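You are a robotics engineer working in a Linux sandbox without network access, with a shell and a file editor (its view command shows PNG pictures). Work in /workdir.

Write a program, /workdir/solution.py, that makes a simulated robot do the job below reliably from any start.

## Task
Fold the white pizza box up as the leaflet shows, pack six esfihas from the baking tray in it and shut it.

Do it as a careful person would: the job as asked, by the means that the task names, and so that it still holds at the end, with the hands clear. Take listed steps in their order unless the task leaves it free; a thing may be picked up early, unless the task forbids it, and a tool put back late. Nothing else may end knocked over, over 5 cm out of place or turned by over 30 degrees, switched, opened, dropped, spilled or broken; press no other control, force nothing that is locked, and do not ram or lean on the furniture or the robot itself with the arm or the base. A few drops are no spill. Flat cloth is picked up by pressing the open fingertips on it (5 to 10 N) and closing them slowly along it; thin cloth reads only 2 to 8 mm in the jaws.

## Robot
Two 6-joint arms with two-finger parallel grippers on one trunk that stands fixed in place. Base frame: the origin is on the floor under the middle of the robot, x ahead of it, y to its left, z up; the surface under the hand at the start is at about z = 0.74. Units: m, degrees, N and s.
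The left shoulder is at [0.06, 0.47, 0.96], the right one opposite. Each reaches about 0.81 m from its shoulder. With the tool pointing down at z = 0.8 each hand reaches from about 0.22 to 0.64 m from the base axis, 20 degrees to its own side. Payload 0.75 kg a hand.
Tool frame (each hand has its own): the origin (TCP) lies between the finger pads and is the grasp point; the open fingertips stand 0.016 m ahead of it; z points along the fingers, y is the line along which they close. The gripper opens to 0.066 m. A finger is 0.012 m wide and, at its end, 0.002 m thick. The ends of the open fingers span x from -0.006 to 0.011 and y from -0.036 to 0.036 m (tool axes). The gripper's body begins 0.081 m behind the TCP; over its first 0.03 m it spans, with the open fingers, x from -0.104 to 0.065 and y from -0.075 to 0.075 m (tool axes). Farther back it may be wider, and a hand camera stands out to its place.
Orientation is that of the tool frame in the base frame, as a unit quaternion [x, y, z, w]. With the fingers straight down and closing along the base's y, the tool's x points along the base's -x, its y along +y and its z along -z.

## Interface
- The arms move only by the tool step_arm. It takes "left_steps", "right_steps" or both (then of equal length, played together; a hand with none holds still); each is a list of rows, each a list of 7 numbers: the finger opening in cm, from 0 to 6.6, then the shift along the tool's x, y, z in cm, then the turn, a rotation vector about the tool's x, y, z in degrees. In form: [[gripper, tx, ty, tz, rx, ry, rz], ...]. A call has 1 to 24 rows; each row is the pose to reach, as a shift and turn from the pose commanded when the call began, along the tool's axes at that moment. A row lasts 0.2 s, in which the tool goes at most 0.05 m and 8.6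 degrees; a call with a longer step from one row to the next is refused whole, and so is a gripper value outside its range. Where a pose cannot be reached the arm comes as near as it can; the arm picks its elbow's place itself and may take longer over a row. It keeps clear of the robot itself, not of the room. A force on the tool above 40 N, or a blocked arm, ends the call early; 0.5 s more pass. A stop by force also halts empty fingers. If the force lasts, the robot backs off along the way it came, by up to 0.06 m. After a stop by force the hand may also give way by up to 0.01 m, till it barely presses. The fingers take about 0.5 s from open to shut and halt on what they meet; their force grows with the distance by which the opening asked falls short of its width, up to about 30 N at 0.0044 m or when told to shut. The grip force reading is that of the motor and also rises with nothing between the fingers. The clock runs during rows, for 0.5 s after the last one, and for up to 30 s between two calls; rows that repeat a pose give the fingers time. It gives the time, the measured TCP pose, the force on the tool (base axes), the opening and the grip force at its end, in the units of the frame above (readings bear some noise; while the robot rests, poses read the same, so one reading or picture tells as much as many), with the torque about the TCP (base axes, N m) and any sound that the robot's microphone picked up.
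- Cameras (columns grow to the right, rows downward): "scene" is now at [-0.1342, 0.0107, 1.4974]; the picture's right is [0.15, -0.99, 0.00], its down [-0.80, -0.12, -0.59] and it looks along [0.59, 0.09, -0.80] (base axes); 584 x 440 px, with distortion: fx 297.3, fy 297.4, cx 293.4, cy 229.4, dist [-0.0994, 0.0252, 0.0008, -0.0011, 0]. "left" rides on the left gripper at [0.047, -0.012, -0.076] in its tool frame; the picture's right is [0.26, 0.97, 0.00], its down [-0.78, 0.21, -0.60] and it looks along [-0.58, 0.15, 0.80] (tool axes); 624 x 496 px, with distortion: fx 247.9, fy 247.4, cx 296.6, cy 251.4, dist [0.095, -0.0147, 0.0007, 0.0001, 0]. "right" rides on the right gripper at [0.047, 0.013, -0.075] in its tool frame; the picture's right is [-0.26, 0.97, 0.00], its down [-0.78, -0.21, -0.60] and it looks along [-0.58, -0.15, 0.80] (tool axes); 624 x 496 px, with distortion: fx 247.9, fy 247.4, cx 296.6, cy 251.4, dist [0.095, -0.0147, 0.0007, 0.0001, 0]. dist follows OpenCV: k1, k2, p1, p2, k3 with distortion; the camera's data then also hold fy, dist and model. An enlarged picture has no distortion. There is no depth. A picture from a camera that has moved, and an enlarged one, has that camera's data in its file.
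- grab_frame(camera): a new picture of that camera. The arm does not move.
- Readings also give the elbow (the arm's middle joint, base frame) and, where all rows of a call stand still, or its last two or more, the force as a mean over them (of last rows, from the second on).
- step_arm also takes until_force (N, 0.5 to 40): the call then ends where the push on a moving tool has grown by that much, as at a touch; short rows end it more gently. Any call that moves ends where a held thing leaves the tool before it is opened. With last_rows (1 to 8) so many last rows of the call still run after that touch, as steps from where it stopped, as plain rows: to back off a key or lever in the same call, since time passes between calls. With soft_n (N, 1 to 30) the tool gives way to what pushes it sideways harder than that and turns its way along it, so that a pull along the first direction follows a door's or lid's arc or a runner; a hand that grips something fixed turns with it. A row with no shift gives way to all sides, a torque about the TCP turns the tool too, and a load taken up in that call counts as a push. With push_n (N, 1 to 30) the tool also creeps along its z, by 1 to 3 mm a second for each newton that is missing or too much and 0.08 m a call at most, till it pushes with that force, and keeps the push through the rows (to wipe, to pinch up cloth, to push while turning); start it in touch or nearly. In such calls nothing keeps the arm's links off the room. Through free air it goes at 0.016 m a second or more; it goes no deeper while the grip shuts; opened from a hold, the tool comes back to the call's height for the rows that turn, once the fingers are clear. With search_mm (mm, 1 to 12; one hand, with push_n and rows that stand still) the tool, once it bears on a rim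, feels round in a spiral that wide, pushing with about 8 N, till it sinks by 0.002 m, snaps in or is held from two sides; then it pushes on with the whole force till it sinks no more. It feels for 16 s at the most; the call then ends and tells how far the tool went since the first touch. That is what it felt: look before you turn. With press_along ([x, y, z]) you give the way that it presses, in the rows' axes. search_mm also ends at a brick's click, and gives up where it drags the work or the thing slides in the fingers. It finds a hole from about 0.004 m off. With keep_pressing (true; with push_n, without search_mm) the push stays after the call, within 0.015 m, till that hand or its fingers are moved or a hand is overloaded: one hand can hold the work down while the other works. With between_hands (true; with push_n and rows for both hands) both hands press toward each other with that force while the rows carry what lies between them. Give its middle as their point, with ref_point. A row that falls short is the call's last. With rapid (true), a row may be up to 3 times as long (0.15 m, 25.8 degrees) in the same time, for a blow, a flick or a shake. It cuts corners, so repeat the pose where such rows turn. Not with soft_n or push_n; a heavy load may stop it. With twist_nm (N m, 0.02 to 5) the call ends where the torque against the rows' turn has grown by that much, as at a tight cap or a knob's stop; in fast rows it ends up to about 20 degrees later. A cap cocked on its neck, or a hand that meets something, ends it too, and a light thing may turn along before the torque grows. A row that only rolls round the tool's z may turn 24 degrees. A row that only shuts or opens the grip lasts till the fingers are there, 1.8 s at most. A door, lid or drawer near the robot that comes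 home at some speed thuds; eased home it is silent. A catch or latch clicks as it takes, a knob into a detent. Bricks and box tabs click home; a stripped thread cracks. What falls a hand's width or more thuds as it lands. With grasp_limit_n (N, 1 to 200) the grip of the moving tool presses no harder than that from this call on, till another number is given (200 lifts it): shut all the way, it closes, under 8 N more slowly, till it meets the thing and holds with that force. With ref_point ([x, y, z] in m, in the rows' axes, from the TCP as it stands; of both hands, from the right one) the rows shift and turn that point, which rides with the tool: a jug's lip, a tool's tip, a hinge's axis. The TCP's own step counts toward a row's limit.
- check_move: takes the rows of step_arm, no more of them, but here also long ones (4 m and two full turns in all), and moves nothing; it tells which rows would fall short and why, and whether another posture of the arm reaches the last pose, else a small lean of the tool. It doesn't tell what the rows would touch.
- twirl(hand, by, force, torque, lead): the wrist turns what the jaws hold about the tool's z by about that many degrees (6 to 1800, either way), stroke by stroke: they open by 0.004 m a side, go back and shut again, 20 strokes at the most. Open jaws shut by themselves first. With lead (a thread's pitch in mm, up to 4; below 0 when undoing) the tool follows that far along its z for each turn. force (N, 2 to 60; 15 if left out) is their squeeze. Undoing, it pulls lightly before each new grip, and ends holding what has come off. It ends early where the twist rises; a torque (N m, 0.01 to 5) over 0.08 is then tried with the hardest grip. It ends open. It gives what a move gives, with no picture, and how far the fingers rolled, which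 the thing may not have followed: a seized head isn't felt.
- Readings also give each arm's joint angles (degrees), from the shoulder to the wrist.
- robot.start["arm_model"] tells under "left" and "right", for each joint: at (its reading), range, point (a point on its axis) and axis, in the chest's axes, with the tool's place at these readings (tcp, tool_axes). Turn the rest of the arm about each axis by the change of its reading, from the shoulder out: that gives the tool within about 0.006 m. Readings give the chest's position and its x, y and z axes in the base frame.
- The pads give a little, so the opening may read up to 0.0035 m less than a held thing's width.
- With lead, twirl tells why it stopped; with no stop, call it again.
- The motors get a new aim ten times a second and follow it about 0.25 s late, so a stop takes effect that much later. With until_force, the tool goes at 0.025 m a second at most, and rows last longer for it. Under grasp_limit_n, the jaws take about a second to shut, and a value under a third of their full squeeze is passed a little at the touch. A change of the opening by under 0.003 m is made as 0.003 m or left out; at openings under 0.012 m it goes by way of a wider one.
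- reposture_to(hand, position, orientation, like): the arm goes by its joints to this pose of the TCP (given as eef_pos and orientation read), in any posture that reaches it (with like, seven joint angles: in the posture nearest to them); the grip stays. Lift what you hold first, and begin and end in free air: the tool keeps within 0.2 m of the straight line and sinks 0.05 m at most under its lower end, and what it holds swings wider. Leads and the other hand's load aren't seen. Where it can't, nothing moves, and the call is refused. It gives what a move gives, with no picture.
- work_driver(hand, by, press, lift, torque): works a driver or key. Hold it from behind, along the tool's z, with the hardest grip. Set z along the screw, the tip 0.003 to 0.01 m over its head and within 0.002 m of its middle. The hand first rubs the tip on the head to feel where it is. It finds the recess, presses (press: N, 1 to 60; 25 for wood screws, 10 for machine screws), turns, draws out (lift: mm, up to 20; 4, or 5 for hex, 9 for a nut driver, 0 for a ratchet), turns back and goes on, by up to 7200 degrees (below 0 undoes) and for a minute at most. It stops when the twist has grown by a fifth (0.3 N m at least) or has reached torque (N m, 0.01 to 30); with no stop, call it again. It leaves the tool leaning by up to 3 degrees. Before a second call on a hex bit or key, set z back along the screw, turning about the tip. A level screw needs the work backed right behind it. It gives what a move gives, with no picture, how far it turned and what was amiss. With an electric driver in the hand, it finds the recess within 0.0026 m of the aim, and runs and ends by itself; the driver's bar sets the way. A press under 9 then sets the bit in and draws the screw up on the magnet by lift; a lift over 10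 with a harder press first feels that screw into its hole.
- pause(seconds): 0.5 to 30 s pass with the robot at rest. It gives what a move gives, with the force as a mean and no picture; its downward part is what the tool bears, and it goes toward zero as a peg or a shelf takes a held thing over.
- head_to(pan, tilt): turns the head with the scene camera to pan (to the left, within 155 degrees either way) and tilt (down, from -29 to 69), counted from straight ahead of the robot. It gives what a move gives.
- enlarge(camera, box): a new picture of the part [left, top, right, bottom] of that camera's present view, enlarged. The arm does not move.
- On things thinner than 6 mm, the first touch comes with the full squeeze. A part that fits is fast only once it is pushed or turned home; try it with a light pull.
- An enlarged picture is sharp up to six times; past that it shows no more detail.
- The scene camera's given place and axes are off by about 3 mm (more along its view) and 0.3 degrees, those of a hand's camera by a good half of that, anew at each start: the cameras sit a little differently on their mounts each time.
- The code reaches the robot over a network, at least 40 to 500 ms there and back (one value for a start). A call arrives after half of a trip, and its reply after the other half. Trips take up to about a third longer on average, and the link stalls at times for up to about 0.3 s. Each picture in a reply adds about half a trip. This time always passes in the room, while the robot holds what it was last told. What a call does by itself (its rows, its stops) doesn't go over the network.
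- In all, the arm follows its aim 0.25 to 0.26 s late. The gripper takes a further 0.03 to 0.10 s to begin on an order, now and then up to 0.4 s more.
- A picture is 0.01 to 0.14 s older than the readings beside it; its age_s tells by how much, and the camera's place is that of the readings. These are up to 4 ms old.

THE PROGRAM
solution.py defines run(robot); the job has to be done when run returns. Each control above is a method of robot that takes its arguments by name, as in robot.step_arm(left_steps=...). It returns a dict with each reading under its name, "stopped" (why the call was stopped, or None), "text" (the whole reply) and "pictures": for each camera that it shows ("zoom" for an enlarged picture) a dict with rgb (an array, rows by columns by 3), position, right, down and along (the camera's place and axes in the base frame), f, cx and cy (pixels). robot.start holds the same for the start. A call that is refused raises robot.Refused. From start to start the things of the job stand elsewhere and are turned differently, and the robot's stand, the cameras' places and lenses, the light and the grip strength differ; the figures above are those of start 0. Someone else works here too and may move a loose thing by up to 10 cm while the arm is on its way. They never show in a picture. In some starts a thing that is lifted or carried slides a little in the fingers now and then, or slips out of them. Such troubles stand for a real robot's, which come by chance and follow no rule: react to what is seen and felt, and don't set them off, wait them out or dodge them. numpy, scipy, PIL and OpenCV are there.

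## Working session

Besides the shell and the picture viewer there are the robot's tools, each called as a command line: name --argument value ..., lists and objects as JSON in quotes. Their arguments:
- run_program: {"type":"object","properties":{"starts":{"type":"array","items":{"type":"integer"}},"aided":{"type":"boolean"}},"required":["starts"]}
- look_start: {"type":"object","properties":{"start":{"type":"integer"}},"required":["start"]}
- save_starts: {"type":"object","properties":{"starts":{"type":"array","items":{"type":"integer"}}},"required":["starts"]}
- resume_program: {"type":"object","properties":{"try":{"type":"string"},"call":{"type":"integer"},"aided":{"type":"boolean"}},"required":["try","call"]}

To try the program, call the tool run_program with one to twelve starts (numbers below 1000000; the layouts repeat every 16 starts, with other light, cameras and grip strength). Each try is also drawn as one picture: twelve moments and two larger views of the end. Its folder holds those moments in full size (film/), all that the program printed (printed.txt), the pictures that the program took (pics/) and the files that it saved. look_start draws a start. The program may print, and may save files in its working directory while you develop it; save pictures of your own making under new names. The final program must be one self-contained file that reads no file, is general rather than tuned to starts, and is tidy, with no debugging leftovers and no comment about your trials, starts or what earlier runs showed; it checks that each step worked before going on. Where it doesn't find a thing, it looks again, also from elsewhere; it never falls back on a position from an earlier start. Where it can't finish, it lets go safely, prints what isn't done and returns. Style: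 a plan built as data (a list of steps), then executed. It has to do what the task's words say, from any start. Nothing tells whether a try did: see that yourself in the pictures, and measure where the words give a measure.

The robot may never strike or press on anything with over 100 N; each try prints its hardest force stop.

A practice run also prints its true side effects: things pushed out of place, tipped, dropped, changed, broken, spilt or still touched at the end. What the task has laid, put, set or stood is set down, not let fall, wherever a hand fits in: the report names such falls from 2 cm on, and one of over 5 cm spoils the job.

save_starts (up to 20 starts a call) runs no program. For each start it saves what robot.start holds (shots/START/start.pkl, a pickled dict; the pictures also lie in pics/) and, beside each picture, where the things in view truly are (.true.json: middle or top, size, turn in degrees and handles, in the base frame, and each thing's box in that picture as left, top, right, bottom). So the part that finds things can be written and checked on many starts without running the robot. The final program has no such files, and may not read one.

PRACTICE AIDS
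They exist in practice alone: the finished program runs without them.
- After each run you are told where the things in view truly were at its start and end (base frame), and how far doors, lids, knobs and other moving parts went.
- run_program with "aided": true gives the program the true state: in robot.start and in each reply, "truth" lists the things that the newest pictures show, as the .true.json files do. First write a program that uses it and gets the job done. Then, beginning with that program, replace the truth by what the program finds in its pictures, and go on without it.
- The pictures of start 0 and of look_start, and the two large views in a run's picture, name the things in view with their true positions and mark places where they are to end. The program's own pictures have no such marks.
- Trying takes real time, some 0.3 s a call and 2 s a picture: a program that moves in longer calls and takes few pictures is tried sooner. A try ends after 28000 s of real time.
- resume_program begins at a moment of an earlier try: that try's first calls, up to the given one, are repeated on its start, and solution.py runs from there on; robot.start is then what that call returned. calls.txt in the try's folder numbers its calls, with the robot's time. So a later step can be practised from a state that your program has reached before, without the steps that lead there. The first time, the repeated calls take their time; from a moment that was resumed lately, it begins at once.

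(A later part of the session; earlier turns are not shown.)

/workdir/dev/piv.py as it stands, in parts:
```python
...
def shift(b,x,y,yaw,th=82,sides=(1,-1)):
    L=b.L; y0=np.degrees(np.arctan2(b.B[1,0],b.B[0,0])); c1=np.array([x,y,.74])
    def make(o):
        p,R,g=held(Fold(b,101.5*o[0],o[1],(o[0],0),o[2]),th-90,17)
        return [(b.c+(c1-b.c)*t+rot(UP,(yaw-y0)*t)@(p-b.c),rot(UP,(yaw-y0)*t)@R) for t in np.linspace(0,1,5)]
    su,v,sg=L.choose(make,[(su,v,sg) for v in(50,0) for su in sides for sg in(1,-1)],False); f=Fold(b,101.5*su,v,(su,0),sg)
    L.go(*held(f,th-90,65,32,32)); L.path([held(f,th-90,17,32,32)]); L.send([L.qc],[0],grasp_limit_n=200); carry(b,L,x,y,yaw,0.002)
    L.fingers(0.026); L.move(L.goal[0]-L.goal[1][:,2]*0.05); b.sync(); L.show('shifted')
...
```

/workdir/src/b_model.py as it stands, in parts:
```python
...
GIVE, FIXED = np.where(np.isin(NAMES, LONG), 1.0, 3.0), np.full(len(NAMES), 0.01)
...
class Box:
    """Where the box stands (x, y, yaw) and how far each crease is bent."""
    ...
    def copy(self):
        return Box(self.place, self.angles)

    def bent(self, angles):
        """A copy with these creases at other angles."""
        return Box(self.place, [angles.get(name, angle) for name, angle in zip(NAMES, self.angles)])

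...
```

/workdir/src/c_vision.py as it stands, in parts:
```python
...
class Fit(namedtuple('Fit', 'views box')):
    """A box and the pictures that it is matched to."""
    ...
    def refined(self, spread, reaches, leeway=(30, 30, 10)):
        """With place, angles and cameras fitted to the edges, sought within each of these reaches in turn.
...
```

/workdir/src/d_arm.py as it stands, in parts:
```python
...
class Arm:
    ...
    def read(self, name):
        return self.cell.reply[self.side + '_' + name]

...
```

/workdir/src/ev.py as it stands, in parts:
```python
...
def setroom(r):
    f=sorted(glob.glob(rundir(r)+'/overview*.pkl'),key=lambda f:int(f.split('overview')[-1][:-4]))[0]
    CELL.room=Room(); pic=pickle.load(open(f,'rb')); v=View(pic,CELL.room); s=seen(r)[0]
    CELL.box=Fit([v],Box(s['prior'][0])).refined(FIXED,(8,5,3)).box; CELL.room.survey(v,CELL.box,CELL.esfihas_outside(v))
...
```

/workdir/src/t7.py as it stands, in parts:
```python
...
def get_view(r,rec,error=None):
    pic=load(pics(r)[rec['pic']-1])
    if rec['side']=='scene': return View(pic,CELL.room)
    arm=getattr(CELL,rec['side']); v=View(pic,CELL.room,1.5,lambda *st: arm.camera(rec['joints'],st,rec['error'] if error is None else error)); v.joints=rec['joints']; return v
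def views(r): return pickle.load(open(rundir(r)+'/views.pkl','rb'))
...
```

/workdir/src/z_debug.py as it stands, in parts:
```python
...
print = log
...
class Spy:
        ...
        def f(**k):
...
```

```bash
cd /workdir/runs; for s in 0 4 10 8; do echo == $s; grep -v "^   " 106_start$s/log.txt | grep -E "STEP|again|BAD|MOVE" | sed -E 's/ real [0-9]+//; s/STEP //; s/ call / @/; s/ pic [0-9]+ t [0-9]+ place [-0-9 ]+ d / d /' | tr '\n' ';' | cut -c1-2600; echo; done
```

```text
== 0
start @0;lever_side far side @40;lever_side far side @61;pry_side far side @83;bite_side far side @108;draw_over far side @129;lever_side near side @152; MOVE;lever_side near side @166;lever_side near side @186;pry_side near side @207;pry_side near side @228;bite_side near side @251;draw_over near side @272;again: stopped in row 4 (left hand): the force on the tool passed its limit at 40 N (the readings are from after the stop); the commanded pose is now the measured one;draw_over near side @292; MOVE;draw_over near side @306;roll_ear near front ear @328;roll_ear near back ear @346;roll_ear far front ear @364; MOVE;roll_ear far front ear @378;roll_ear far back ear @396;roll_ear far back ear @414;rock front wall @431; MOVE;rock front wall @445;raise_strip @463; MOVE;raise_strip @477;raise_strip @498;raise_wall @516;crease_top @535; LOOK 552 d 1.0 0.9 0.3 fw=49 wt=26 iw=-1 BAD iw -1/3;fold_strip @552; hover fw 0 -106 -1 +1 556 d 2.6 1.9 0.3  BAD iw -1/3; LOOK 582 d 1.3 1.4 0.1 fw=87 wt=90 iw=101 ns=90 nfe=86 fs=90 ffe=86 BAD wt 90/80;press_strip @582; hover fw 0 -106 +1 +1 586 d 0.9 0.2 0.0  BAD wt 90/80;rock back wall @596;bend_tab far wing @614; hover fW 98 260 -1 +1 618 d 3.0 1.5 0.3  BAD nW -6/0; LOOK 635 d 1.9 -0.4 0.1 fW=65 BAD nW -6/0;draw_over far wing @635; hover fW 98 295 -1 +1 639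 d 2.2 -2.6 0.1  BAD nW -6/0; LOOK 658 d 0.7 -1.1 0.2 fW=94 BAD f 7/1;bend_tab near wing @658; MOVE;bend_tab near wing @672; hover nW -98 260 +1 +1 676 d 3.1 0.3 0.0  BAD f 7/1 nW -4/0; LOOK 691 d 2.2 -0.7 0.4 nW=59 BAD f 7/1 nW 59/64;draw_over near wing @691; hover nW -98 260 -1 +1 695 d 2.4 -1.8 0.4  BAD f 7/1 nW 59/64; LOOK 714 d 2.2 -1.6 0.4 nW=93 BAD f 7/1;bend_tab flap @714; MOVE;bend_tab flap @728; hover f 0 350 +1 +1 732 d 1.4 1.7 -0.0  BAD f 5/1; LOOK 746 d 0.9 -0.5 0.5 f=56 BAD f 56/60;measure_right @746; MOVE;measure_right @764;pack_esfiha @787;pack_esfiha @816;pack_esfiha @847;pack_esfiha @879;again: the esfiha has moved;pack_esfiha @894;pack_esfiha @924;pack_esfiha @957;shut_lid @989; confirm right True 995 d 0.7 1.8 0.2  BAD f 56/60;again: the flap does not go in;shut_lid @1022;again: the flap does not go in;shut_lid @1054;again: the flap does not go in;shut_lid @1088; confirm right True 1094 d 0.5 1.4 -0.2  BAD iw 90/86 wt 89/93 l 43/45;again: the flap does not go in;shut_lid @1124; confirm right True 1130 d 0.9 2.0 0.2  BAD iw 90/85 wt 89/94 l 44/46;again: the flap does not go in;shut_lid @1160; confirm right True 1166 d 0.8 1.9 0.6  BAD iw 90/85 wt 89/94 l 45/48;again: the flap does not go in;

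== 4
start @0;lever_side far side @45;lever_side far side @67; MOVE;lever_side far side @81;pry_side far side @102; LOOK 125 d -2.1 -3.3 0.4 fs=38 BAD fs 38/42;bite_side far side @125; hover fs 102 70 -1 +1 129 d -2.1 -2.0 0.2  BAD fs 38/42;draw_over far side @143;lever_side near side @168; MOVE;lever_side near side @182;lever_side near side @204;pry_side near side @227;bite_side near side @252;draw_over near side @271;roll_ear near front ear @296;roll_ear near back ear @314;roll_ear far front ear @332;roll_ear far back ear @352;roll_ear far back ear @370; LOOK 387 d -0.7 -1.5 -0.1 fbe=85 BAD bw -2/-0;rock front wall @387;raise_strip @406;raise_strip @424;raise_wall @444;crease_top @462; LOOK 479 d -3.1 1.0 -0.1 fw=48 wt=30 iw=-1 BAD wt 30/26 iw -1/4;fold_strip @479; hover fw 0 -106 -1 +1 483 d -2.5 1.0 -0.1  BAD wt 30/26 iw -1/4; LOOK 510 d -2.0 1.3 0.2 fw=86 wt=91 iw=102 ns=89 nfe=86 fs=90 ffe=89 BAD wt 91/80;press_strip @510; hover fw 0 -106 +1 +1 514 d -2.0 1.0 0.2  BAD wt 91/80;rock back wall @524; hover bw -76 106 +1 +1 528 d 1.0 -0.8 0.2  BAD bw -2/-0 l 3/0; LOOK 542 d -1.5 -0.9 -0.2 bw=9 BAD bw 9/12 fw 93/89;bend_tab far wing @542; MOVE; hover fs 102 0 +1 +1 546 d -0.4 -1.0 -0.3  BAD bw 9/12 fw 93/89; LOOK 556 d -4.7 -1.5 -0.1  BAD fw 93/89;bend_tab far wing @556; hover fW 98 225 -1 +1 560 d 0.2 0.6 -0.4  BAD l 2/-3;bend_tab far wing @577;draw_over far wing @598;bend_tab near wing @622; MOVE;bend_tab near wing @636; MOVE;bend_tab near wing @650;draw_over near wing @669;bend_tab flap @693; MOVE;bend_tab flap @707;measure_right @726; MOVE;measure_right @744;pack_esfiha @768;pack_esfiha @799;pack_esfiha @829;pack_esfiha @861;pack_esfiha @889;pack_esfiha @920;pack_esfiha @950;shut_lid @980;again: the flap does not go in;shut_lid @1015; confirm right True 1021 d -1.3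 2.3 -0.0  BAD wt 89/94 iw 90/85;again: stopped in row 5 (right hand): the force on the tool passed its limit at 40 N (the readings are from after the stop); the commanded pose is now the measured one;shut_lid @1048; confirm right True 1054 d -2.1 2.7 0.0  BAD wt 89/95 iw 90/84;again: the flap does not go in; LID 1082 d 4.1 3.1 -0.3 bw=54 l=44 f=65 BAD l 44/46;shut_lid @1082; confirm right True 1088 d -1.6 2.7 -0.3  BAD wt 89/95 l 44/46 iw 90/84;again: the flap does not go in; LID 1117 d 3.8 2.4 -0.2 bw=55 l=45 f=65 BAD l 45/47;shut_lid @1117; confirm right True 1123 d -1.5 2.3 -0.2  BAD wt 89/95 l 45/47 iw 90/84;again: stopped in row 5 (right hand): the force on the tool passed its limit at 40 N (the readings are from after the stop); the commanded pose is now the measured one;shut_lid @1153; 

== 10
start @0;lever_side far side @39;lever_side far side @60;lever_side far side @82;pry_side far side @103;bite_side far side @127; LOOK 147 d -2.1 0.4 -0.3 fs=68 ffe=-5 fbe=6 BAD fs 68/72;draw_over far side @147; hover fs 102 0 +1 +1 151 d -0.4 -0.9 -0.3  BAD fs 68/72 ffe -5/-1;draw_over far side @172;lever_side near side @195;lever_side near side @217;lever_side near side @237; LOOK 258 d 0.4 -0.1 -0.9 ns=21 BAD fs 77/82;draw_over far side @258; hover fs 102 0 +1 +1 262 d -0.2 0.7 -0.8  BAD fs 77/82;pry_side near side @284;pry_side near side @305;bite_side near side @328;draw_over near side @347;roll_ear near front ear @369;roll_ear near back ear @387; hover nbe -80 103 -1 +1 391 d 1.3 2.0 -0.6  BAD f 4/0 nW -5/0;roll_ear far front ear @405; MOVE;roll_ear far front ear @419;roll_ear near back ear @437; MOVE;roll_ear near back ear @451; LOOK 468 d 0.4 0.0 -0.6 nbe=86 BAD nfe 81/76;roll_ear far back ear @468;roll_ear far back ear @486;rock front wall @503; MOVE; LOOK 517 d -0.4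 -0.1 -0.5  BAD nfe 81/76;rock front wall @517; hover fw -76 -106 -1 +1 521 d 0.5 -0.9 -0.5  BAD nfe 81/76;raise_strip @535; MOVE;raise_strip @549; LOOK 570 d 0.2 -0.2 -0.5 fw=31 wt=-2 iw=9 BAD iw 9/2 wt -2/2;raise_wall @570; hover fw 0 -106 -1 +1 574 d 1.3 1.1 -0.5  BAD iw 9/2 wt -2/2; LOOK 588 d 0.2 -0.2 -0.6 fw=47 BAD iw 7/2 wt -2/2;crease_top @588; hover fw 0 -106 -1 +1 592 d 1.4 0.3 -0.4  BAD iw 7/2 wt -2/2; LOOK 605 d 0.2 0.4 -0.8 fw=48 wt=35 iw=-8 BAD iw -8/3 wt 35/27;fold_strip @605; hover fw 0 -106 -1 +1 609 d 0.7 -0.3 -0.8  BAD iw -8/3 wt 35/27; LOOK 635 d 0.4 1.8 -0.1 fw=88 wt=75 iw=104 ns=90 nfe=89 fs=90 ffe=89 BAD iw 104/99 wt 75/80;press_strip @635; hover fw 0 -106 +1 +1 639 d -0.8 2.5 -0.1  BAD iw 104/99 wt 75/80;rock back wall @652;bend_tab far wing @670; MOVE;bend_tab far wing @684;draw_over far wing @702; MOVE;draw_over far wing @716; LOOK 741 d 0.1 0.6 -0.4 fW=93 BAD nW -5/0;bend_tab near wing @741; MOVE;bend_tab near wing @755; hover nW -98 260 +1 +1 759 d 3.1 1.8 -0.9  BAD nW -5/0;draw_over near wing @776;bend_tab flap @800; MOVE;bend_tab flap @814;measure_right @834; MOVE;measure_right @852;again: the box has moved;measure_right @876; MOVE;measure_right @894;pack_esfiha @923;pack_esfiha @955;pack_esfiha @984;pack_esfiha @1016;pack_esfiha @1046;pack_esfiha @1077;pack_esfiha @1109;pack_esfiha @1139;shut_lid @1171;again: the flap does not go in;shut_lid @1205; confirm right True 1211 d 1.9 1.1 -0.4  BAD iw 90/86 wt 89/94;again: the flap does not go in;shut_lid @1239; confirm right True 1245 d 2.2 1.4 -0.1  BAD iw 90/85 wt 89/94;again: the flap does not go in;shut_li

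== 8
start @0;lever_side far side @45;lever_side far side @65; MOVE;lever_side far side @79;pry_side far side @100;bite_side far side @122;draw_over far side @141;lever_side near side @164; MOVE;lever_side near side @178;lever_side near side @201;lever_side near side @222;pry_side near side @243;bite_side near side @265;draw_over near side @285;roll_ear near front ear @308;roll_ear near back ear @326;roll_ear far front ear @344; MOVE;roll_ear far front ear @358;roll_ear far back ear @376;roll_ear far back ear @394;rock front wall @411; MOVE; LOOK 425 d 1.0 -1.9 0.1  BAD nfe 80/76;rock front wall @425; hover fw -76 -106 -1 +1 429 d 1.2 -1.2 0.2  BAD nfe 80/76;raise_strip @443; MOVE;raise_strip @457; LOOK 477 d -0.4 -0.6 -0.6 fw=32 wt=-1 iw=8 BAD wt -1/3 iw 8/3;raise_wall @477; hover fw 0 -106 -1 +1 482 d 1.3 1.8 -0.6  BAD wt -1/3 iw 8/3; LOOK 497 d -0.5 -0.2 -0.6 fw=47 BAD wt -1/3 iw 8/3;crease_top @497; hover fw 0 -106 -1 +1 501 d 0.9 0.8 -0.6  BAD wt -1/3 iw 8/3;fold_strip @514; LOOK 544 d 0.5 1.2 -0.7 fw=88 wt=75 iw=104 ns=90 nfe=89 fs=91 ffe=89 BAD wt 75/80 iw 104/99;press_strip @544; hover fw 0 -106 +1 +1 548 d 0.7 0.9 -0.7  BAD wt 75/80 iw 104/99;rock back wall @559; LOOK 577 d -0.3 -0.2 -0.4 bw=11 BAD fw 94/89;bend_tab far wing @577; MOVE; hover fs 102 0 +1 +1 581 d 1.1 0.1 -0.4  BAD fw 94/89;bend_tab far wing @591;draw_over far wing @610;bend_tab near wing @633; MOVE; hover fs 102 0 +1 +1 637 d 0.3 0.1 -0.6  BAD fw 94/89;bend_tab near wing @647; MOVE;bend_tab near wing @661;draw_over near wing @680;bend_tab flap @703; MOVE;bend_tab flap @717;measure_right @738; MOVE;measure_right @756;pack_esfiha @784;pack_esfiha @813;pack_esfiha @845;pack_esfiha @876;pack_esfiha @902;pack_esfiha @934;pack_esfiha @965;pack_esfiha @994;shut_lid @1024; confirm right True 1030 d 0.9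 1.2 -0.5  BAD f 50/56;
```

```bash
cd /workdir/runs; for s in 0 4 10 8; do echo == $s; awk '/STEP shut_lid/{n++} n==1' 106_start$s/log.txt | cut -c1-190 | head -34; done
```

```text
== 0
STEP shut_lid call 989 real 1490
 confirm right True 995 pic 254 t 1749 place 350 26 -15 d 0.7 1.8 0.2  BAD f 56/60
   996 fingers r @ 2 -98 112 e 0 -1 3 F -2 -4 2 g 0.0 21N  box 350 25 -15  
   997 touch r @ 1 -99 58 e -1 -1 -0 F -0 0 3 g 0.0 22N  box 350 25 -15  
   998 touch r @ 2 -92 51 e -0 4 5 F -2 -4 9 g 0.0 21N  box 349 23 -15  
   999 bear r @ 2 -93 51 e -0 -0 -0 F 1 3 8 g 0.0 22N  box 349 23 -15  
   1000 guide_flap l @ -3 275 161 e -3 248 78 F -0 1 -5 g 50.2 0N l=9 box 349 22 -15  
   1001 guide_flap l @ 2 88 96 e 1 60 13 F 1 1 4 g 49.8 0N bw=91 l=25 fbe=90 box 349 22 -15  
   1002 guide_flap l @ 2 32 82 e 2 5 -0 F -5 7 3 g 49.8 0N l=66 box 349 22 -15  
   1003 guide_flap r @ 2 -91 48 e 1 -2 -1 F -2 -4 13 g 0.0 21N f=100 l=63 box 349 21 -15  
   1004 guide_flap l @ 4 33 86 e 4 8 7 F -6 19 15 g 50.5 2N  box 349 20 -15  
   1005 guide_flap l @ 3 30 81 e 6 5 6 F -2 12 10 g 49.8 0N f=115 l=67 box 349 14 -16  
   1006 guide_flap l @ 4 30 80 e 6 8 11 F -7 22 21 g 51.2 4N  box 349 13 -16  
   1007 bear r @ 2 -87 43 e 1 -1 -0 F -3 -4 1 g 0.0 21N f=117 box 350 12 -16  
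   1008 guide_flap r @ 3 -88 43 e 1 -2 -3 F 3 -0 -8 g 0.0 21N  box 350 11 -17  
   1009 guide_flap r @ 1 -83 39 e 1 -9 -7 F -9 -24 0 g 0.0 21N bw=88 f=148 l=71 box 350 10 -16  
again: the flap does not go in
   1010 shut_lid l @ -1 49 92 e -1 1 -2 F 5 -4 -4 g 49.8 0N bw=84 f=102 box 349 28 -18  
   1011 shut_lid r @ 4 -98 59 e -0 -0 -1 F 4 5 -5 g 0.0 22N bw=82 f=78 l=64 box 349 28 -18  
   1012 shut_lid r @ 9 -209 83 e -1 -2 -2 F 4 4 -3 g 0.0 22N nbe=89 box 349 28 -18  
   1013 shut_lid l @ -6 134 266 e -1 1 -102 F -1 1 -4 g 49.8 0N l=40 box 349 28 -18  
   1014 shut_lid l @ -6 133 367 e -1 -0 -2 F -1 0 -5 g 49.8 0N  box 349 28 -18  
   1015 fingers r @ 9 -210 83 e -1 -2 -2 F 1 -1 -0 g 66.0 0N  box 349 28 -18  
   1017 reposture_to  bw=50 nbe=86 fbe=87
   1018 fingers l @ -6 133 369 e -0 -1 1 F 4 -2 -0 g 66.0 0N  box 349 28 -18  
 LID 1022 pic 256 t 1805 place 354 28 -18 d 5.1 0.8 0.3 bw=51 l=38 f=77 
== 4
STEP shut_lid call 980 real 1503
 confirm right True 986 pic 247 t 1730 place 349 135 -11 d -2.4 2.4 0.2  
   987 fingers r @ 2 -99 114 e 0 -1 5 F -4 -7 1 g 0.0 15N  box 352 133 -11  
   988 touch r @ -2 -97 60 e -1 1 2 F 1 2 3 g 0.0 15N  box 352 133 -11  
   989 settle r @ -1 -99 57 e 0 -1 -1 F -1 1 2 g 0.0 15N  box 352 133 -11  
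   990 settle r @ -2 -99 58 e -0 -1 -0 F -1 -1 -5 g 0.0 15N  box 352 133 -11  
   991 touch r @ -2 -94 50 e -1 3 3 F -2 -6 5 g 0.0 16N  box 351 131 -11  
   992 bear r @ -3 -93 49 e -0 -0 -0 F 1 2 8 g 0.0 15N  box 351 130 -11  
   993 guide_flap l @ -4 274 163 e -2 247 80 F 6 3 -3 g 49.9 0N l=9 box 351 130 -11  
   994 guide_flap l @ -1 88 96 e 1 60 13 F 0 2 5 g 50.1 0N bw=91 l=25 box 351 130 -11  
   995 guide_flap l @ -2 31 82 e 1 4 0 F -5 7 5 g 50.4 1N l=66 box 351 130 -11  
   996 guide_flap r @ -2 -92 46 e 0 -2 -2 F -2 -6 14 g 0.0 15N wt=94 iw=86 l=63 f=99 box 351 128 -11  
   997 guide_flap l @ -1 30 79 e 2 6 1 F -3 10 7 g 49.9 0N l=68 f=107 box 351 128 -11  
   998 guide_flap l @ -0 29 77 e 3 9 2 F -6 16 12 g 50.6 2N l=70 f=108 box 351 128 -11  
   999 guide_flap l @ 1 28 76 e 4 13 8 F -9 24 24 g 52.0 4N f=111 box 351 128 -11  
   1000 bear r @ -2 -93 46 e 2 -2 0 F -2 -9 2 g 0.0 15N f=113 box 353 126 -11  
   1001 guide_flap r @ -1 -92 46 e 3 -3 -3 F 2 -2 -5 g 0.0 15N  box 353 125 -11  
   1002 guide_flap r @ -1 -90 43 e 4 -10 -6 F -12 -35 6 g 0.0 15N bw=85 l=77 f=112 box 354 125 -11  
again: the flap does not go in
   1003 shut_lid l @ -3 36 95 e -0 0 1 F 6 -3 -3 g 49.9 0N l=67 f=66 box 354 148 -13  
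   1004 shut_lid r @ -5 -109 64 e 1 1 1 F 6 9 -3 g 0.0 15N  box 354 148 -13  
   1005 shut_lid r @ -0 -219 87 e 1 0 -1 F 4 7 -3 g 0.0 15N bw=83 nbe=89 fbe=89 box 354 148 -13  
   1006 shut_lid l @ -7 120 267 e -2 -1 -101 F -1 -0 -5 g 49.9 0N l=43 box 353 148 -13  
   1007 shut_lid l @ -6 120 367 e -1 -1 -1 F -0 -0 -5 g 49.9 0N  box 353 148 -13  
   1008 fingers r @ 1 -219 87 e 2 -0 -1 F 3 6 -2 g 66.0 0N  box 353 148 -13  
   1010 reposture_to  ns=90 bw=50 nbe=86 fbe=88
   1011 fingers l @ -6 120 369 e -1 -1 1 F 0 1 -2 g 66.0 0N  box 353 148 -13  
 LID 1015 pic 249 t 1787 place 357 150 -13 d 4.8 2.4 -0.0 bw=51 l=42 f=64 
== 10
STEP shut_lid call 1171 real 1669
 confirm right True 1177 pic 298 t 1832 place 357 59 -20 d 2.4 0.8 -0.9  
   1178 fingers r @ 1 -95 114 e 1 0 5 F -1 -2 1 g 0.0 26N  box 354 59 -19  
   1179 touch r @ 2 -99 58 e 1 0 -0 F 1 1 3 g 0.0 26N  box 354 59 -19  
   1180 touch r @ 1 -94 50 e -1 3 4 F -1 -5 6 g 0.0 25N  box 353 57 -19  
   1181 bear r @ 0 -94 49 e -0 -0 -0 F 0 4 7 g 0.0 26N  box 353 57 -19  
   1182 guide_flap l @ 5 282 152 e 2 255 69 F 8 -0 -3 g 50.2 0N l=8 box 353 56 -19  
   1183 guide_flap l @ 5 88 104 e 3 61 22 F 1 2 4 g 49.9 0N l=21 bw=91 box 353 56 -19  
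   1184 guide_flap l @ 4 31 83 e 2 4 0 F -3 6 3 g 49.9 0N l=66 box 353 56 -19  
   1185 guide_flap r @ 0 -92 46 e 1 -1 -2 F -2 -8 15 g 0.0 26N f=93 l=63 box 353 55 -19  
   1186 guide_flap l @ 5 28 81 e 3 5 3 F -3 12 8 g 50.2 1N f=103 l=67 box 353 55 -19  
   1187 guide_flap l @ 5 24 77 e 4 6 2 F -1 10 7 g 50.2 0N f=108 l=71 box 353 55 -19  
   1188 guide_flap l @ 6 22 75 e 5 8 6 F -5 17 14 g 50.8 3N l=72 box 353 55 -19  
   1189 guide_flap l @ 7 21 75 e 5 9 15 F -7 22 26 g 51.7 6N f=109 box 353 55 -19  
   1190 bear r @ 1 -92 46 e 0 -0 -0 F -1 -6 1 g 0.0 25N  box 353 54 -19  
   1191 guide_flap r @ 2 -93 46 e 1 -2 -3 F 0 -3 -5 g 0.0 26N wt=94 iw=86 box 354 53 -20  
   1192 guide_flap r @ 2 -89 43 e 2 -9 -6 F -13 -31 8 g 0.0 25N l=79 bw=85 box 354 52 -20  
again: the flap does not go in
   1193 shut_lid l @ 2 37 94 e -0 1 -0 F 6 -3 -4 g 49.9 0N f=96 l=77 box 358 72 -21  
   1194 shut_lid r @ 1 -109 62 e -0 0 -0 F 5 7 -4 g 0.0 26N f=64 l=67 box 359 73 -21  
   1195 shut_lid r @ 5 -217 86 e 1 2 -1 F 2 5 -3 g 0.0 26N nbe=89 bw=83 fbe=89 box 359 73 -21  
   1196 shut_lid l @ 0 120 268 e 0 -1 -100 F -0 -0 -4 g 49.9 0N l=45 box 359 73 -21  
   1197 shut_lid l @ -1 120 369 e -1 -1 0 F 2 0 -4 g 49.9 0N  box 359 73 -21  
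   1198 fingers r @ 5 -218 86 e 2 1 -1 F 3 4 -3 g 66.0 0N  box 359 73 -21  
   1200 reposture_to  nbe=88 bw=51 fbe=86
   1201 fingers l @ 0 119 371 e 1 -2 3 F 7 -2 2 g 66.0 0N  box 359 73 -21  
 LID 1205 pic 300 t 1884 place 364 76 -22 d 4.8 3.4 -0.4 bw=51 l=44 f=63 
== 8
STEP shut_lid call 1024 real 1600
 confirm right True 1030 pic 261 t 1802 place 348 141 -15 d 0.9 1.2 -0.5  BAD f 50/56
   1031 fingers r @ 2 -100 113 e 0 -1 4 F -3 -5 0 g 0.0 26N  box 347 140 -15  
   1032 touch r @ 0 -98 60 e -0 1 1 F 1 2 2 g 0.0 26N  box 347 140 -15  
   1033 settle r @ 0 -100 57 e -0 -1 -1 F 2 1 3 g 0.0 26N  box 347 140 -15  
   1034 settle r @ 1 -98 58 e 0 1 -0 F -0 -2 -5 g 0.0 26N  box 347 140 -15  
   1035 touch r @ 2 -97 51 e 1 2 5 F -4 -4 8 g 0.0 26N  box 347 140 -15  
   1036 bear r @ 1 -99 50 e -1 -2 -0 F 1 -1 10 g 0.0 26N  box 347 140 -15  
   1037 guide_flap l @ 2 269 162 e 1 246 80 F 8 3 -3 g 49.6 0N l=9 box 347 140 -15  
   1038 guide_flap l @ 3 82 96 e 3 58 14 F 2 1 5 g 49.6 0N l=30 bw=91 box 347 140 -15  
   1039 guide_flap l @ 1 27 83 e 1 2 1 F -5 5 3 g 49.6 0N l=67 box 347 139 -15  
   1040 guide_flap r @ 2 -96 49 e 1 1 -0 F -2 -5 14 g 0.0 26N l=65 f=90 box 347 139 -15  
   1041 guide_flap l @ 3 23 80 e 3 4 1 F -4 9 7 g 49.6 0N l=70 f=98 box 347 139 -15  
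   1042 guide_flap l @ 3 21 78 e 3 6 2 F -5 14 11 g 50.0 1N l=72 f=100 box 347 139 -15  
   1043 guide_flap l @ 2 13 71 e 2 2 2 F -3 7 7 g 49.6 0N l=77 f=104 box 347 139 -15  
   1044 guide_flap l @ 3 13 71 e 2 4 11 F -9 17 22 g 50.0 1N  box 347 139 -15  
   1045 bear r @ 5 -100 49 e 3 -1 1 F 1 -1 0 g 0.0 26N l=88 f=89 box 348 142 -15  
   1046 guide_flap r @ 1 -100 50 e -1 -1 -2 F 4 6 -4 g 0.0 26N  box 348 142 -15  
   1047 guide_flap r @ -3 -100 55 e -4 5 4 F -6 -12 2 g 0.0 25N  box 352 157 -15  
   1048 shut_lid r @ -4 -112 67 e -1 1 -0 F 4 9 -4 g 0.0 25N  box 352 157 -15  
   1049 shut_lid r @ -3 -222 92 e 0 2 0 F 4 7 -2 g 0.0 26N  box 352 157 -15  
   1050 shut_lid l @ -2 -13 47 e -3 -1 -1 F -6 5 12 g 49.6 0N l=95 f=85 box 352 158 -15  
   1051 shut_lid l @ -1 -11 147 e -2 1 -1 F -1 -1 -5 g 49.6 0N  box 352 158 -15  
   1052 fingers r @ -3 -225 92 e 1 -0 -0 F 3 5 -2 g 65.9 0N  box 352 158 -15  
   1055 fingers l @ 0 -10 148 e 0 2 0 F 0 -0 -4 g 65.5 0N  box 352 158 -15  
 LID 1060 pic 263 t 1856 place 361 161 -15 d 8.5 3.2 -0.6 bw=86 l=96 f=57 
the box is packed and shut
```

```bash
cd /workdir; cd runs; for s in 2 3 7; do echo == $s; awk '/STEP shut_lid/{n++} n==1' 105_start$s/log.txt | cut -c1-150 | head -22; done
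```

```text
== 2
STEP shut_lid call 893 real 1550
 confirm right True 898 pic 164 t 1783 place 345 81 -15 d -0.1 -0.9 0.8  BAD f 51/55
   899 fingers r @ 4 -102 113 e 2 -1 4 F -0 -3 2 g 0.0 21N  box 345 82 -16  
   900 touch r @ 2 -101 59 e -0 0 1 F 2 1 3 g 0.0 22N  box 345 82 -16  
   901 touch r @ 2 -103 50 e 0 1 4 F -4 -7 10 g 0.0 22N fw=91 box 347 85 -16  
   902 bear r @ 2 -104 50 e 0 -0 0 F 2 1 10 g 0.0 22N fw=89 box 347 85 -16  
   903 guide_flap l @ -6 272 153 e -4 254 70 F 7 1 -2 g 50.0 0N l=9 box 347 85 -16  
   904 guide_flap l @ -1 74 108 e 0 56 26 F 3 -1 5 g 50.0 0N bw=91 l=29 box 347 85 -16  
   905 guide_flap l @ -1 21 82 e 1 3 0 F -4 6 3 g 50.0 0N l=68 box 347 85 -16  
   906 guide_flap r @ 1 -105 48 e -1 -2 -1 F -4 -9 16 g 0.0 22N f=85 l=67 box 347 85 -16  
   907 guide_flap l @ 0 18 79 e 1 5 -0 F -4 10 6 g 50.0 0N f=91 l=72 box 347 85 -16  
   908 guide_flap l @ 1 16 78 e 2 8 3 F -5 16 12 g 50.7 2N  box 347 85 -16  
   909 guide_flap l @ 2 10 71 e 3 6 2 F -3 12 10 g 50.3 1N f=94 l=77 box 347 85 -16  
   910 guide_flap l @ -4 -1 60 e -3 -3 -0 F -4 6 4 g 50.0 0N f=93 l=86 box 347 85 -16  
   911 shut_lid r @ 2 -118 59 e 0 0 -0 F 5 6 -3 g 0.0 21N  box 347 85 -16  
   912 shut_lid r @ 4 -229 84 e 0 -1 -1 F 4 5 -3 g 0.0 22N bw=89 box 347 85 -16  
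   913 shut_lid l @ -4 -0 48 e -3 -1 -0 F -6 7 13 g 50.3 1N bw=87 f=85 l=94 box 347 85 -16  
   914 shut_lid l @ -1 3 147 e -0 2 -1 F -1 1 -4 g 50.0 0N  box 347 85 -16  
   915 fingers r @ 4 -229 84 e 0 -1 -1 F -0 2 0 g 65.6 0N  box 347 85 -16  
   918 fingers l @ 0 2 150 e 1 1 2 F 2 -1 -3 g 66.0 0N  box 347 85 -16  
   919 swing_to l @ -3 6 315 e 2 1 -5 F 2 -0 -3 g 66.0 0N nbe=89 box 347 85 -16  
 LID 923 pic 166 t 1834 place 345 86 -15 d -1.8 1.9 0.9 bw=88 l=95 f=61 
== 3
STEP shut_lid call 926 real 1539
 confirm right True 931 pic 162 t 1754 place 337 38 -5 d -2.8 -0.6 -0.4  BAD fw 93/89
   932 fingers r @ -3 -101 112 e -0 -1 3 F -3 -3 1 g 0.0 24N  box 340 39 -5  
   933 touch r @ -3 -102 57 e -1 -0 -1 F 1 1 4 g 0.0 24N  box 340 39 -5  
   934 settle r @ -2 -102 58 e -0 -0 -0 F -1 -4 2 g 0.0 23N  box 340 39 -5  
   935 touch r @ -1 -101 48 e 1 0 2 F -4 -3 7 g 0.0 24N  box 340 39 -5  
   936 bear r @ -2 -102 47 e -1 -1 -0 F -0 -1 11 g 0.0 24N  box 340 39 -5  
   937 guide_flap l @ -2 285 142 e 0 263 59 F -1 1 -4 g 49.9 0N l=8 box 340 39 -5  
   938 guide_flap l @ -0 77 116 e 2 56 33 F -0 0 5 g 49.9 0N l=25 bw=91 box 340 39 -5  
   939 guide_flap l @ 2 28 84 e 4 6 2 F -9 14 9 g 50.2 1N l=66 box 340 39 -5  
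   940 guide_flap r @ -1 -102 46 e 0 -3 0 F -4 -10 20 g 0.0 24N nfe=91 f=95 box 341 37 -6  
   941 guide_flap l @ 1 23 79 e 5 5 1 F -2 10 5 g 49.7 0N f=98 l=70 box 341 37 -6  
   942 guide_flap l @ 1 20 77 e 5 7 2 F -5 14 10 g 49.9 0N l=72 box 341 37 -6  
   943 guide_flap l @ 2 17 73 e 6 7 4 F -8 19 14 g 50.2 1N nfe=90 l=75 box 341 37 -6  
   944 guide_flap l @ 3 15 71 e 7 8 11 F -10 28 25 g 50.2 1N l=76 box 341 37 -6  
   945 bear r @ -2 -106 46 e 0 -2 0 F -1 -3 -0 g 0.0 23N f=91 l=86 bw=89 box 341 37 -5  
   946 guide_flap r @ -2 -104 47 e 1 -1 -2 F -0 -1 -4 g 0.0 24N  box 341 37 -5  
   947 guide_flap r @ -6 -103 52 e -5 8 3 F -3 -9 2 g 0.0 24N f=88 l=89 box 342 54 -5  
   948 shut_lid r @ -7 -117 63 e -0 -0 -1 F 5 6 -3 g 0.0 23N  box 342 54 -5  
   949 shut_lid r @ -6 -227 88 e 1 0 -1 F 3 5 -2 g 0.0 24N  box 342 54 -5  
   950 shut_lid l @ -7 -12 47 e -4 -1 -1 F -6 7 12 g 49.9 0N f=87 l=93 box 342 55 -5  
   951 shut_lid l @ -3 -10 147 e -0 1 -1 F -1 0 -4 g 49.9 0N f=85 l=95 box 342 55 -5  
== 7
STEP shut_lid call 977 real 1514
 confirm right True 982 pic 174 t 1661 place 330 197 -1 d 0.9 -0.0 0.2  BAD f 51/55
   983 fingers r @ 6 -98 116 e 0 1 7 F -3 -6 1 g 0.0 19N  box 329 197 -1  
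   984 touch r @ -1 -98 59 e -4 3 1 F 0 2 3 g 0.0 19N  box 329 197 -1  
   985 settle r @ 2 -102 56 e -1 -2 -2 F -0 -0 1 g 0.0 18N  box 329 197 -1  
   986 settle r @ 2 -102 57 e -1 -1 -2 F -3 -6 1 g 0.0 19N  box 329 197 -1  
   987 settle r @ 2 -100 58 e -1 1 0 F -4 -6 3 g 0.0 19N  box 329 197 -1  
   988 touch r @ 3 -101 48 e 1 0 2 F -4 -5 6 g 0.0 20N  box 329 197 -1  
   989 bear r @ -1 -101 48 e -4 -0 -1 F 2 3 9 g 0.0 19N  box 329 197 -1  
   990 guide_flap l @ -0 287 140 e -1 265 58 F 4 4 -3 g 50.0 0N l=9 box 329 197 -1  
   991 guide_flap l @ 2 77 115 e 1 54 32 F 3 -0 5 g 50.0 0N bw=91 l=26 box 329 197 -1  
   992 guide_flap l @ 1 26 83 e 1 4 1 F -5 6 5 g 50.0 0N l=67 box 330 197 -1  
   993 guide_flap r @ -14 -96 46 e -11 3 -0 F -3 -6 15 g 0.0 19N f=94 box 331 196 -1  
   994 guide_flap l @ 1 21 80 e 2 3 1 F -3 8 6 g 50.0 0N l=70 f=96 box 331 196 -1  
   995 guide_flap l @ 1 18 77 e 2 5 2 F -8 15 14 g 50.0 0N l=72 box 331 196 -1  
   996 guide_flap l @ 1 12 70 e 2 3 1 F -5 10 9 g 50.0 0N l=77 f=98 box 331 196 -1  
   997 guide_flap l @ -3 6 61 e -2 -2 1 F -6 5 6 g 50.0 0N l=87 f=90 box 331 196 -1  
   998 shut_lid r @ -3 -115 57 e 2 -1 -1 F 4 11 -4 g 0.0 19N  box 331 196 -1  
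   999 shut_lid r @ -3 -223 82 e 1 1 -1 F 4 6 -3 g 0.0 19N bw=87 box 331 196 -1  
   1000 shut_lid l @ -2 7 47 e -1 1 -1 F -6 4 13 g 50.0 0N bw=89 l=93 f=87 box 331 197 -1  
   1001 shut_lid l @ -2 7 146 e -1 1 -2 F -1 -1 -5 g 50.0 0N l=94 f=85 box 331 197 -1  
   1002 fingers r @ -3 -225 82 e 1 -0 -1 F 3 7 -3 g 65.5 0N  box 331 197 -1  
```

```bash
cd /workdir/src
cat > /tmp/s1.py <<'E'
exec(open('/workdir/src/ev.py').read().split("if __name__")[0])
for r in ('106_start0','106_start4','106_start8','106_start10'):
    setroom(r); V=[x for x in views(r) if x['side']=='scene']; out=[]
    for x in V[:1]+V[1::9]:
        T=x['true']; b=Box(x['place'],x['angles']).bent(T[1]); b.place=T[0].copy()
        v=get_view(r,x); f=Fit([v],b).refined(FIXED,(12,8,5,3,2,2))
        out.append('%d: d%s z%.0f f%.0f'%(x['pic'],(f.box.place-b.place),f.views[0].shift[2],v.f))
    print(r,' | '.join(out))
E
python /tmp/s1.py; grep MEASURED ../runs/106*/log.txt | cut -c1-200; ls ../runs/106_start4/film; tail -3 ../runs/106_start4/calls.txt | cut -c1-200
```

```text
106_start0 2: d[-2.3  1.5 -0.3] z-5 f773 | 12: d[ 0.1 -0.2 -0. ] z-5 f777 | 33: d[-0.3 -0.3  0.1] z-5 f769 | 56: d[-0.1  0.3 -0.1] z-6 f841 | 76: d[ 0.6 -0.3  0.5] z-6 f827 | 99: d[ 0.6 -0.9 -0. ] z-6 f773 | 119: d[3.3 0.4 0.7] z-3 f799 | 142: d[ 3.3 -0.6  0.4] z-4 f831 | 162: d[4.5 0.6 0.2] z-2 f870 | 184: d[ 4.   0.3 -0.1] z-2 f908 | 210: d[4.6 1.6 0.1] z1 f909 | 231: d[4.6 1.7 0.1] z1 f939 | 252: d[4.8 1.5 0.2] z1 f946 | 269: d[6.  1.1 0. ] z3 f823
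106_start4 2: d[-3.3 -1.4  0.1] z-2 f773 | 12: d[-0. -0.  0.] z-2 f773 | 32: d[ 0.1 -2.6  0.3] z-1 f806 | 55: d[-3.1 -2.9  0. ] z-3 f854 | 76: d[ 0.5 -1.   0.2] z0 f856 | 100: d[-0.8 -1.6  0.4] z-1 f869 | 121: d[ 1.7  2.  -0.1] z2 f933 | 143: d[ 1.1  0.9 -0.3] z1 f834 | 162: d[2.3 1.1 0.3] z2 f953 | 184: d[3.  2.6 0.1] z0 f916 | 210: d[3.4 2.9 0.2] z3 f1001 | 231: d[4.4 2.7 0.1] z3 f1001 | 250: d[ 4.6  2.4 -0. ] z3 f850 | 269: d[ 4.   2.3 -0.1] z3 f850
106_start8 2: d[-7.5 -3.1  0.3] z-6 f794 | 12: d[0.1 0.2 0. ] z-6 f794 | 32: d[-0.4  1.1 -0.7] z-7 f774 | 55: d[ 0.   0.8 -0. ] z-6 f856 | 76: d[ 1.1  0.4 -0.6] z-6 f864 | 99: d[ 3.1  1.4 -0.1] z-5 f814 | 118: d[4.8 2.9 0.2] z-3 f807 | 141: d[ 4.8  2.1 -0.4] z-3 f899 | 161: d[ 2.6  2.5 -0.5] z-4 f841 | 182: d[ 4.   2.1 -0.7] z-3 f883 | 208: d[ 3.7  2.7 -0.7] z-4 f943 | 229: d[ 3.8  2.9 -0.6] z-4 f943 | 250: d[ 4.   2.5 -0.5] z-4 f943
106_start10 2: d[ 0.3 -7.3  0.7] z-3 f823 | 12: d[ 0.2  0.  -0. ] z-3 f828 | 33: d[ 0.3  0.4 -0.5] z-5 f819 | 57: d[ 0.3  0.9 -0.2] z-3 f818 | 78: d[ 0.8  0.7 -0.5] z-4 f831 | 101: d[2.5 1.1 0.2] z-2 f799 | 121: d[ 2.5  1.  -0.6] z-2 f822 | 143: d[ 2.8  1.2 -0.3] z1 f817 | 163: d[3.8 3.3 0. ] z3 f914 | 185: d[ 3.8  3.6 -0.4] z3 f877 | 204: d[ 4.3  3.3 -0.1] z3 f898 | 230: d[ 3.6  2.7 -0. ] z-2 f944 | 256: d[ 3.4  3.4 -0.9] z-2 f914 | 277: d[ 3.4  2.8 -0.6] z-2 f914 | 297: d[ 3.4  3.4 -0.7] z-2 f908 | 316: d[ 4.1  3.5 -0.6] z-0 f842
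../runs/106_start0/log.txt:MEASURED left [ 0.2 -0.4  0.2 -0.2  4.1 -2.5 12.1  1.4 -2.2 -3.3  1.   0.7  0.1  0.4  0. ] box [391.7 102.5  16.7] [394. 101.  17.]
../runs/106_start0/log.txt:MEASURED right [ 1.1 -0.9  0.8 -1.2 -0.9  1.3  1.5  3.7 -1.3  0.8 -1.7  2.  -0.1  0.4  0.1] box [350.2  26.5 -15.2] [349.7  24.5 -15.3]
../runs/106_start10/log.txt:MEASURED left [-1.  -0.4  0.9  2.5  1.8 -0.5 10.4 -7.4  2.   0.4 -0.5  1.6  0.  -0.1  0. ] box [441.3 237.5  13.7] [441. 245.  13.]
../runs/106_start10/log.txt:MEASURED right [-0.6 -0.   0.4  2.2 -1.8  0.7 -0.9 -8.6  2.8  0.9 -1.  -1.  -0.2  0.4  0. ] box [360.2  60.2 -20.3] [357.3  59.5 -20.3]
../runs/106_start4/log.txt:MEASURED left [-0.   0.1  0.3 -0.3  0.1 -1.7 -2.  -2.4  0.3 -2.1  0.3  3.  -0.1  0.3  0. ] box [319.6 256.6   1.1] [323. 258.   1.]
../runs/106_start4/log.txt:MEASURED right [-1.5 -0.3  0.6  4.3 -0.2 -1.9 -3.4 -2.   0.3  0.1  0.6  1.5 -0.4 -0.3 -0. ] box [357.  140.  -10.7] [356.6 136.6 -10.9]
../runs/106_start8/log.txt:MEASURED left [-0.2  0.  -0.1  0.9  0.8 -2.  -5.  -1.8 -0.5 -3.2  0.6  5.   0.1 -0.   0. ] box [396.4 289.8  18.3] [404. 293.  18.]
../runs/106_start8/log.txt:MEASURED right [  0.    0.3  -0.5   0.5  -1.2   3.3 -10.8  -3.   -0.6  -3.5   0.3  -0.1  -0.2   0.3   0. ] box [348.4 140.1 -15.4] [348.4 139.8 -14.7]
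00_0s.png
01_82s.png
02_136s.png
03_281s.png
04_560s.png
05_775s.png
06_1068s.png
07_1315s.png
08_1593s.png
09_1911s.png
10_2037s.png
11_2106s.png
1187 2100.6 s enlarge
1188 2105.1 s head_to
1189 2105.4 s grab_frame
```

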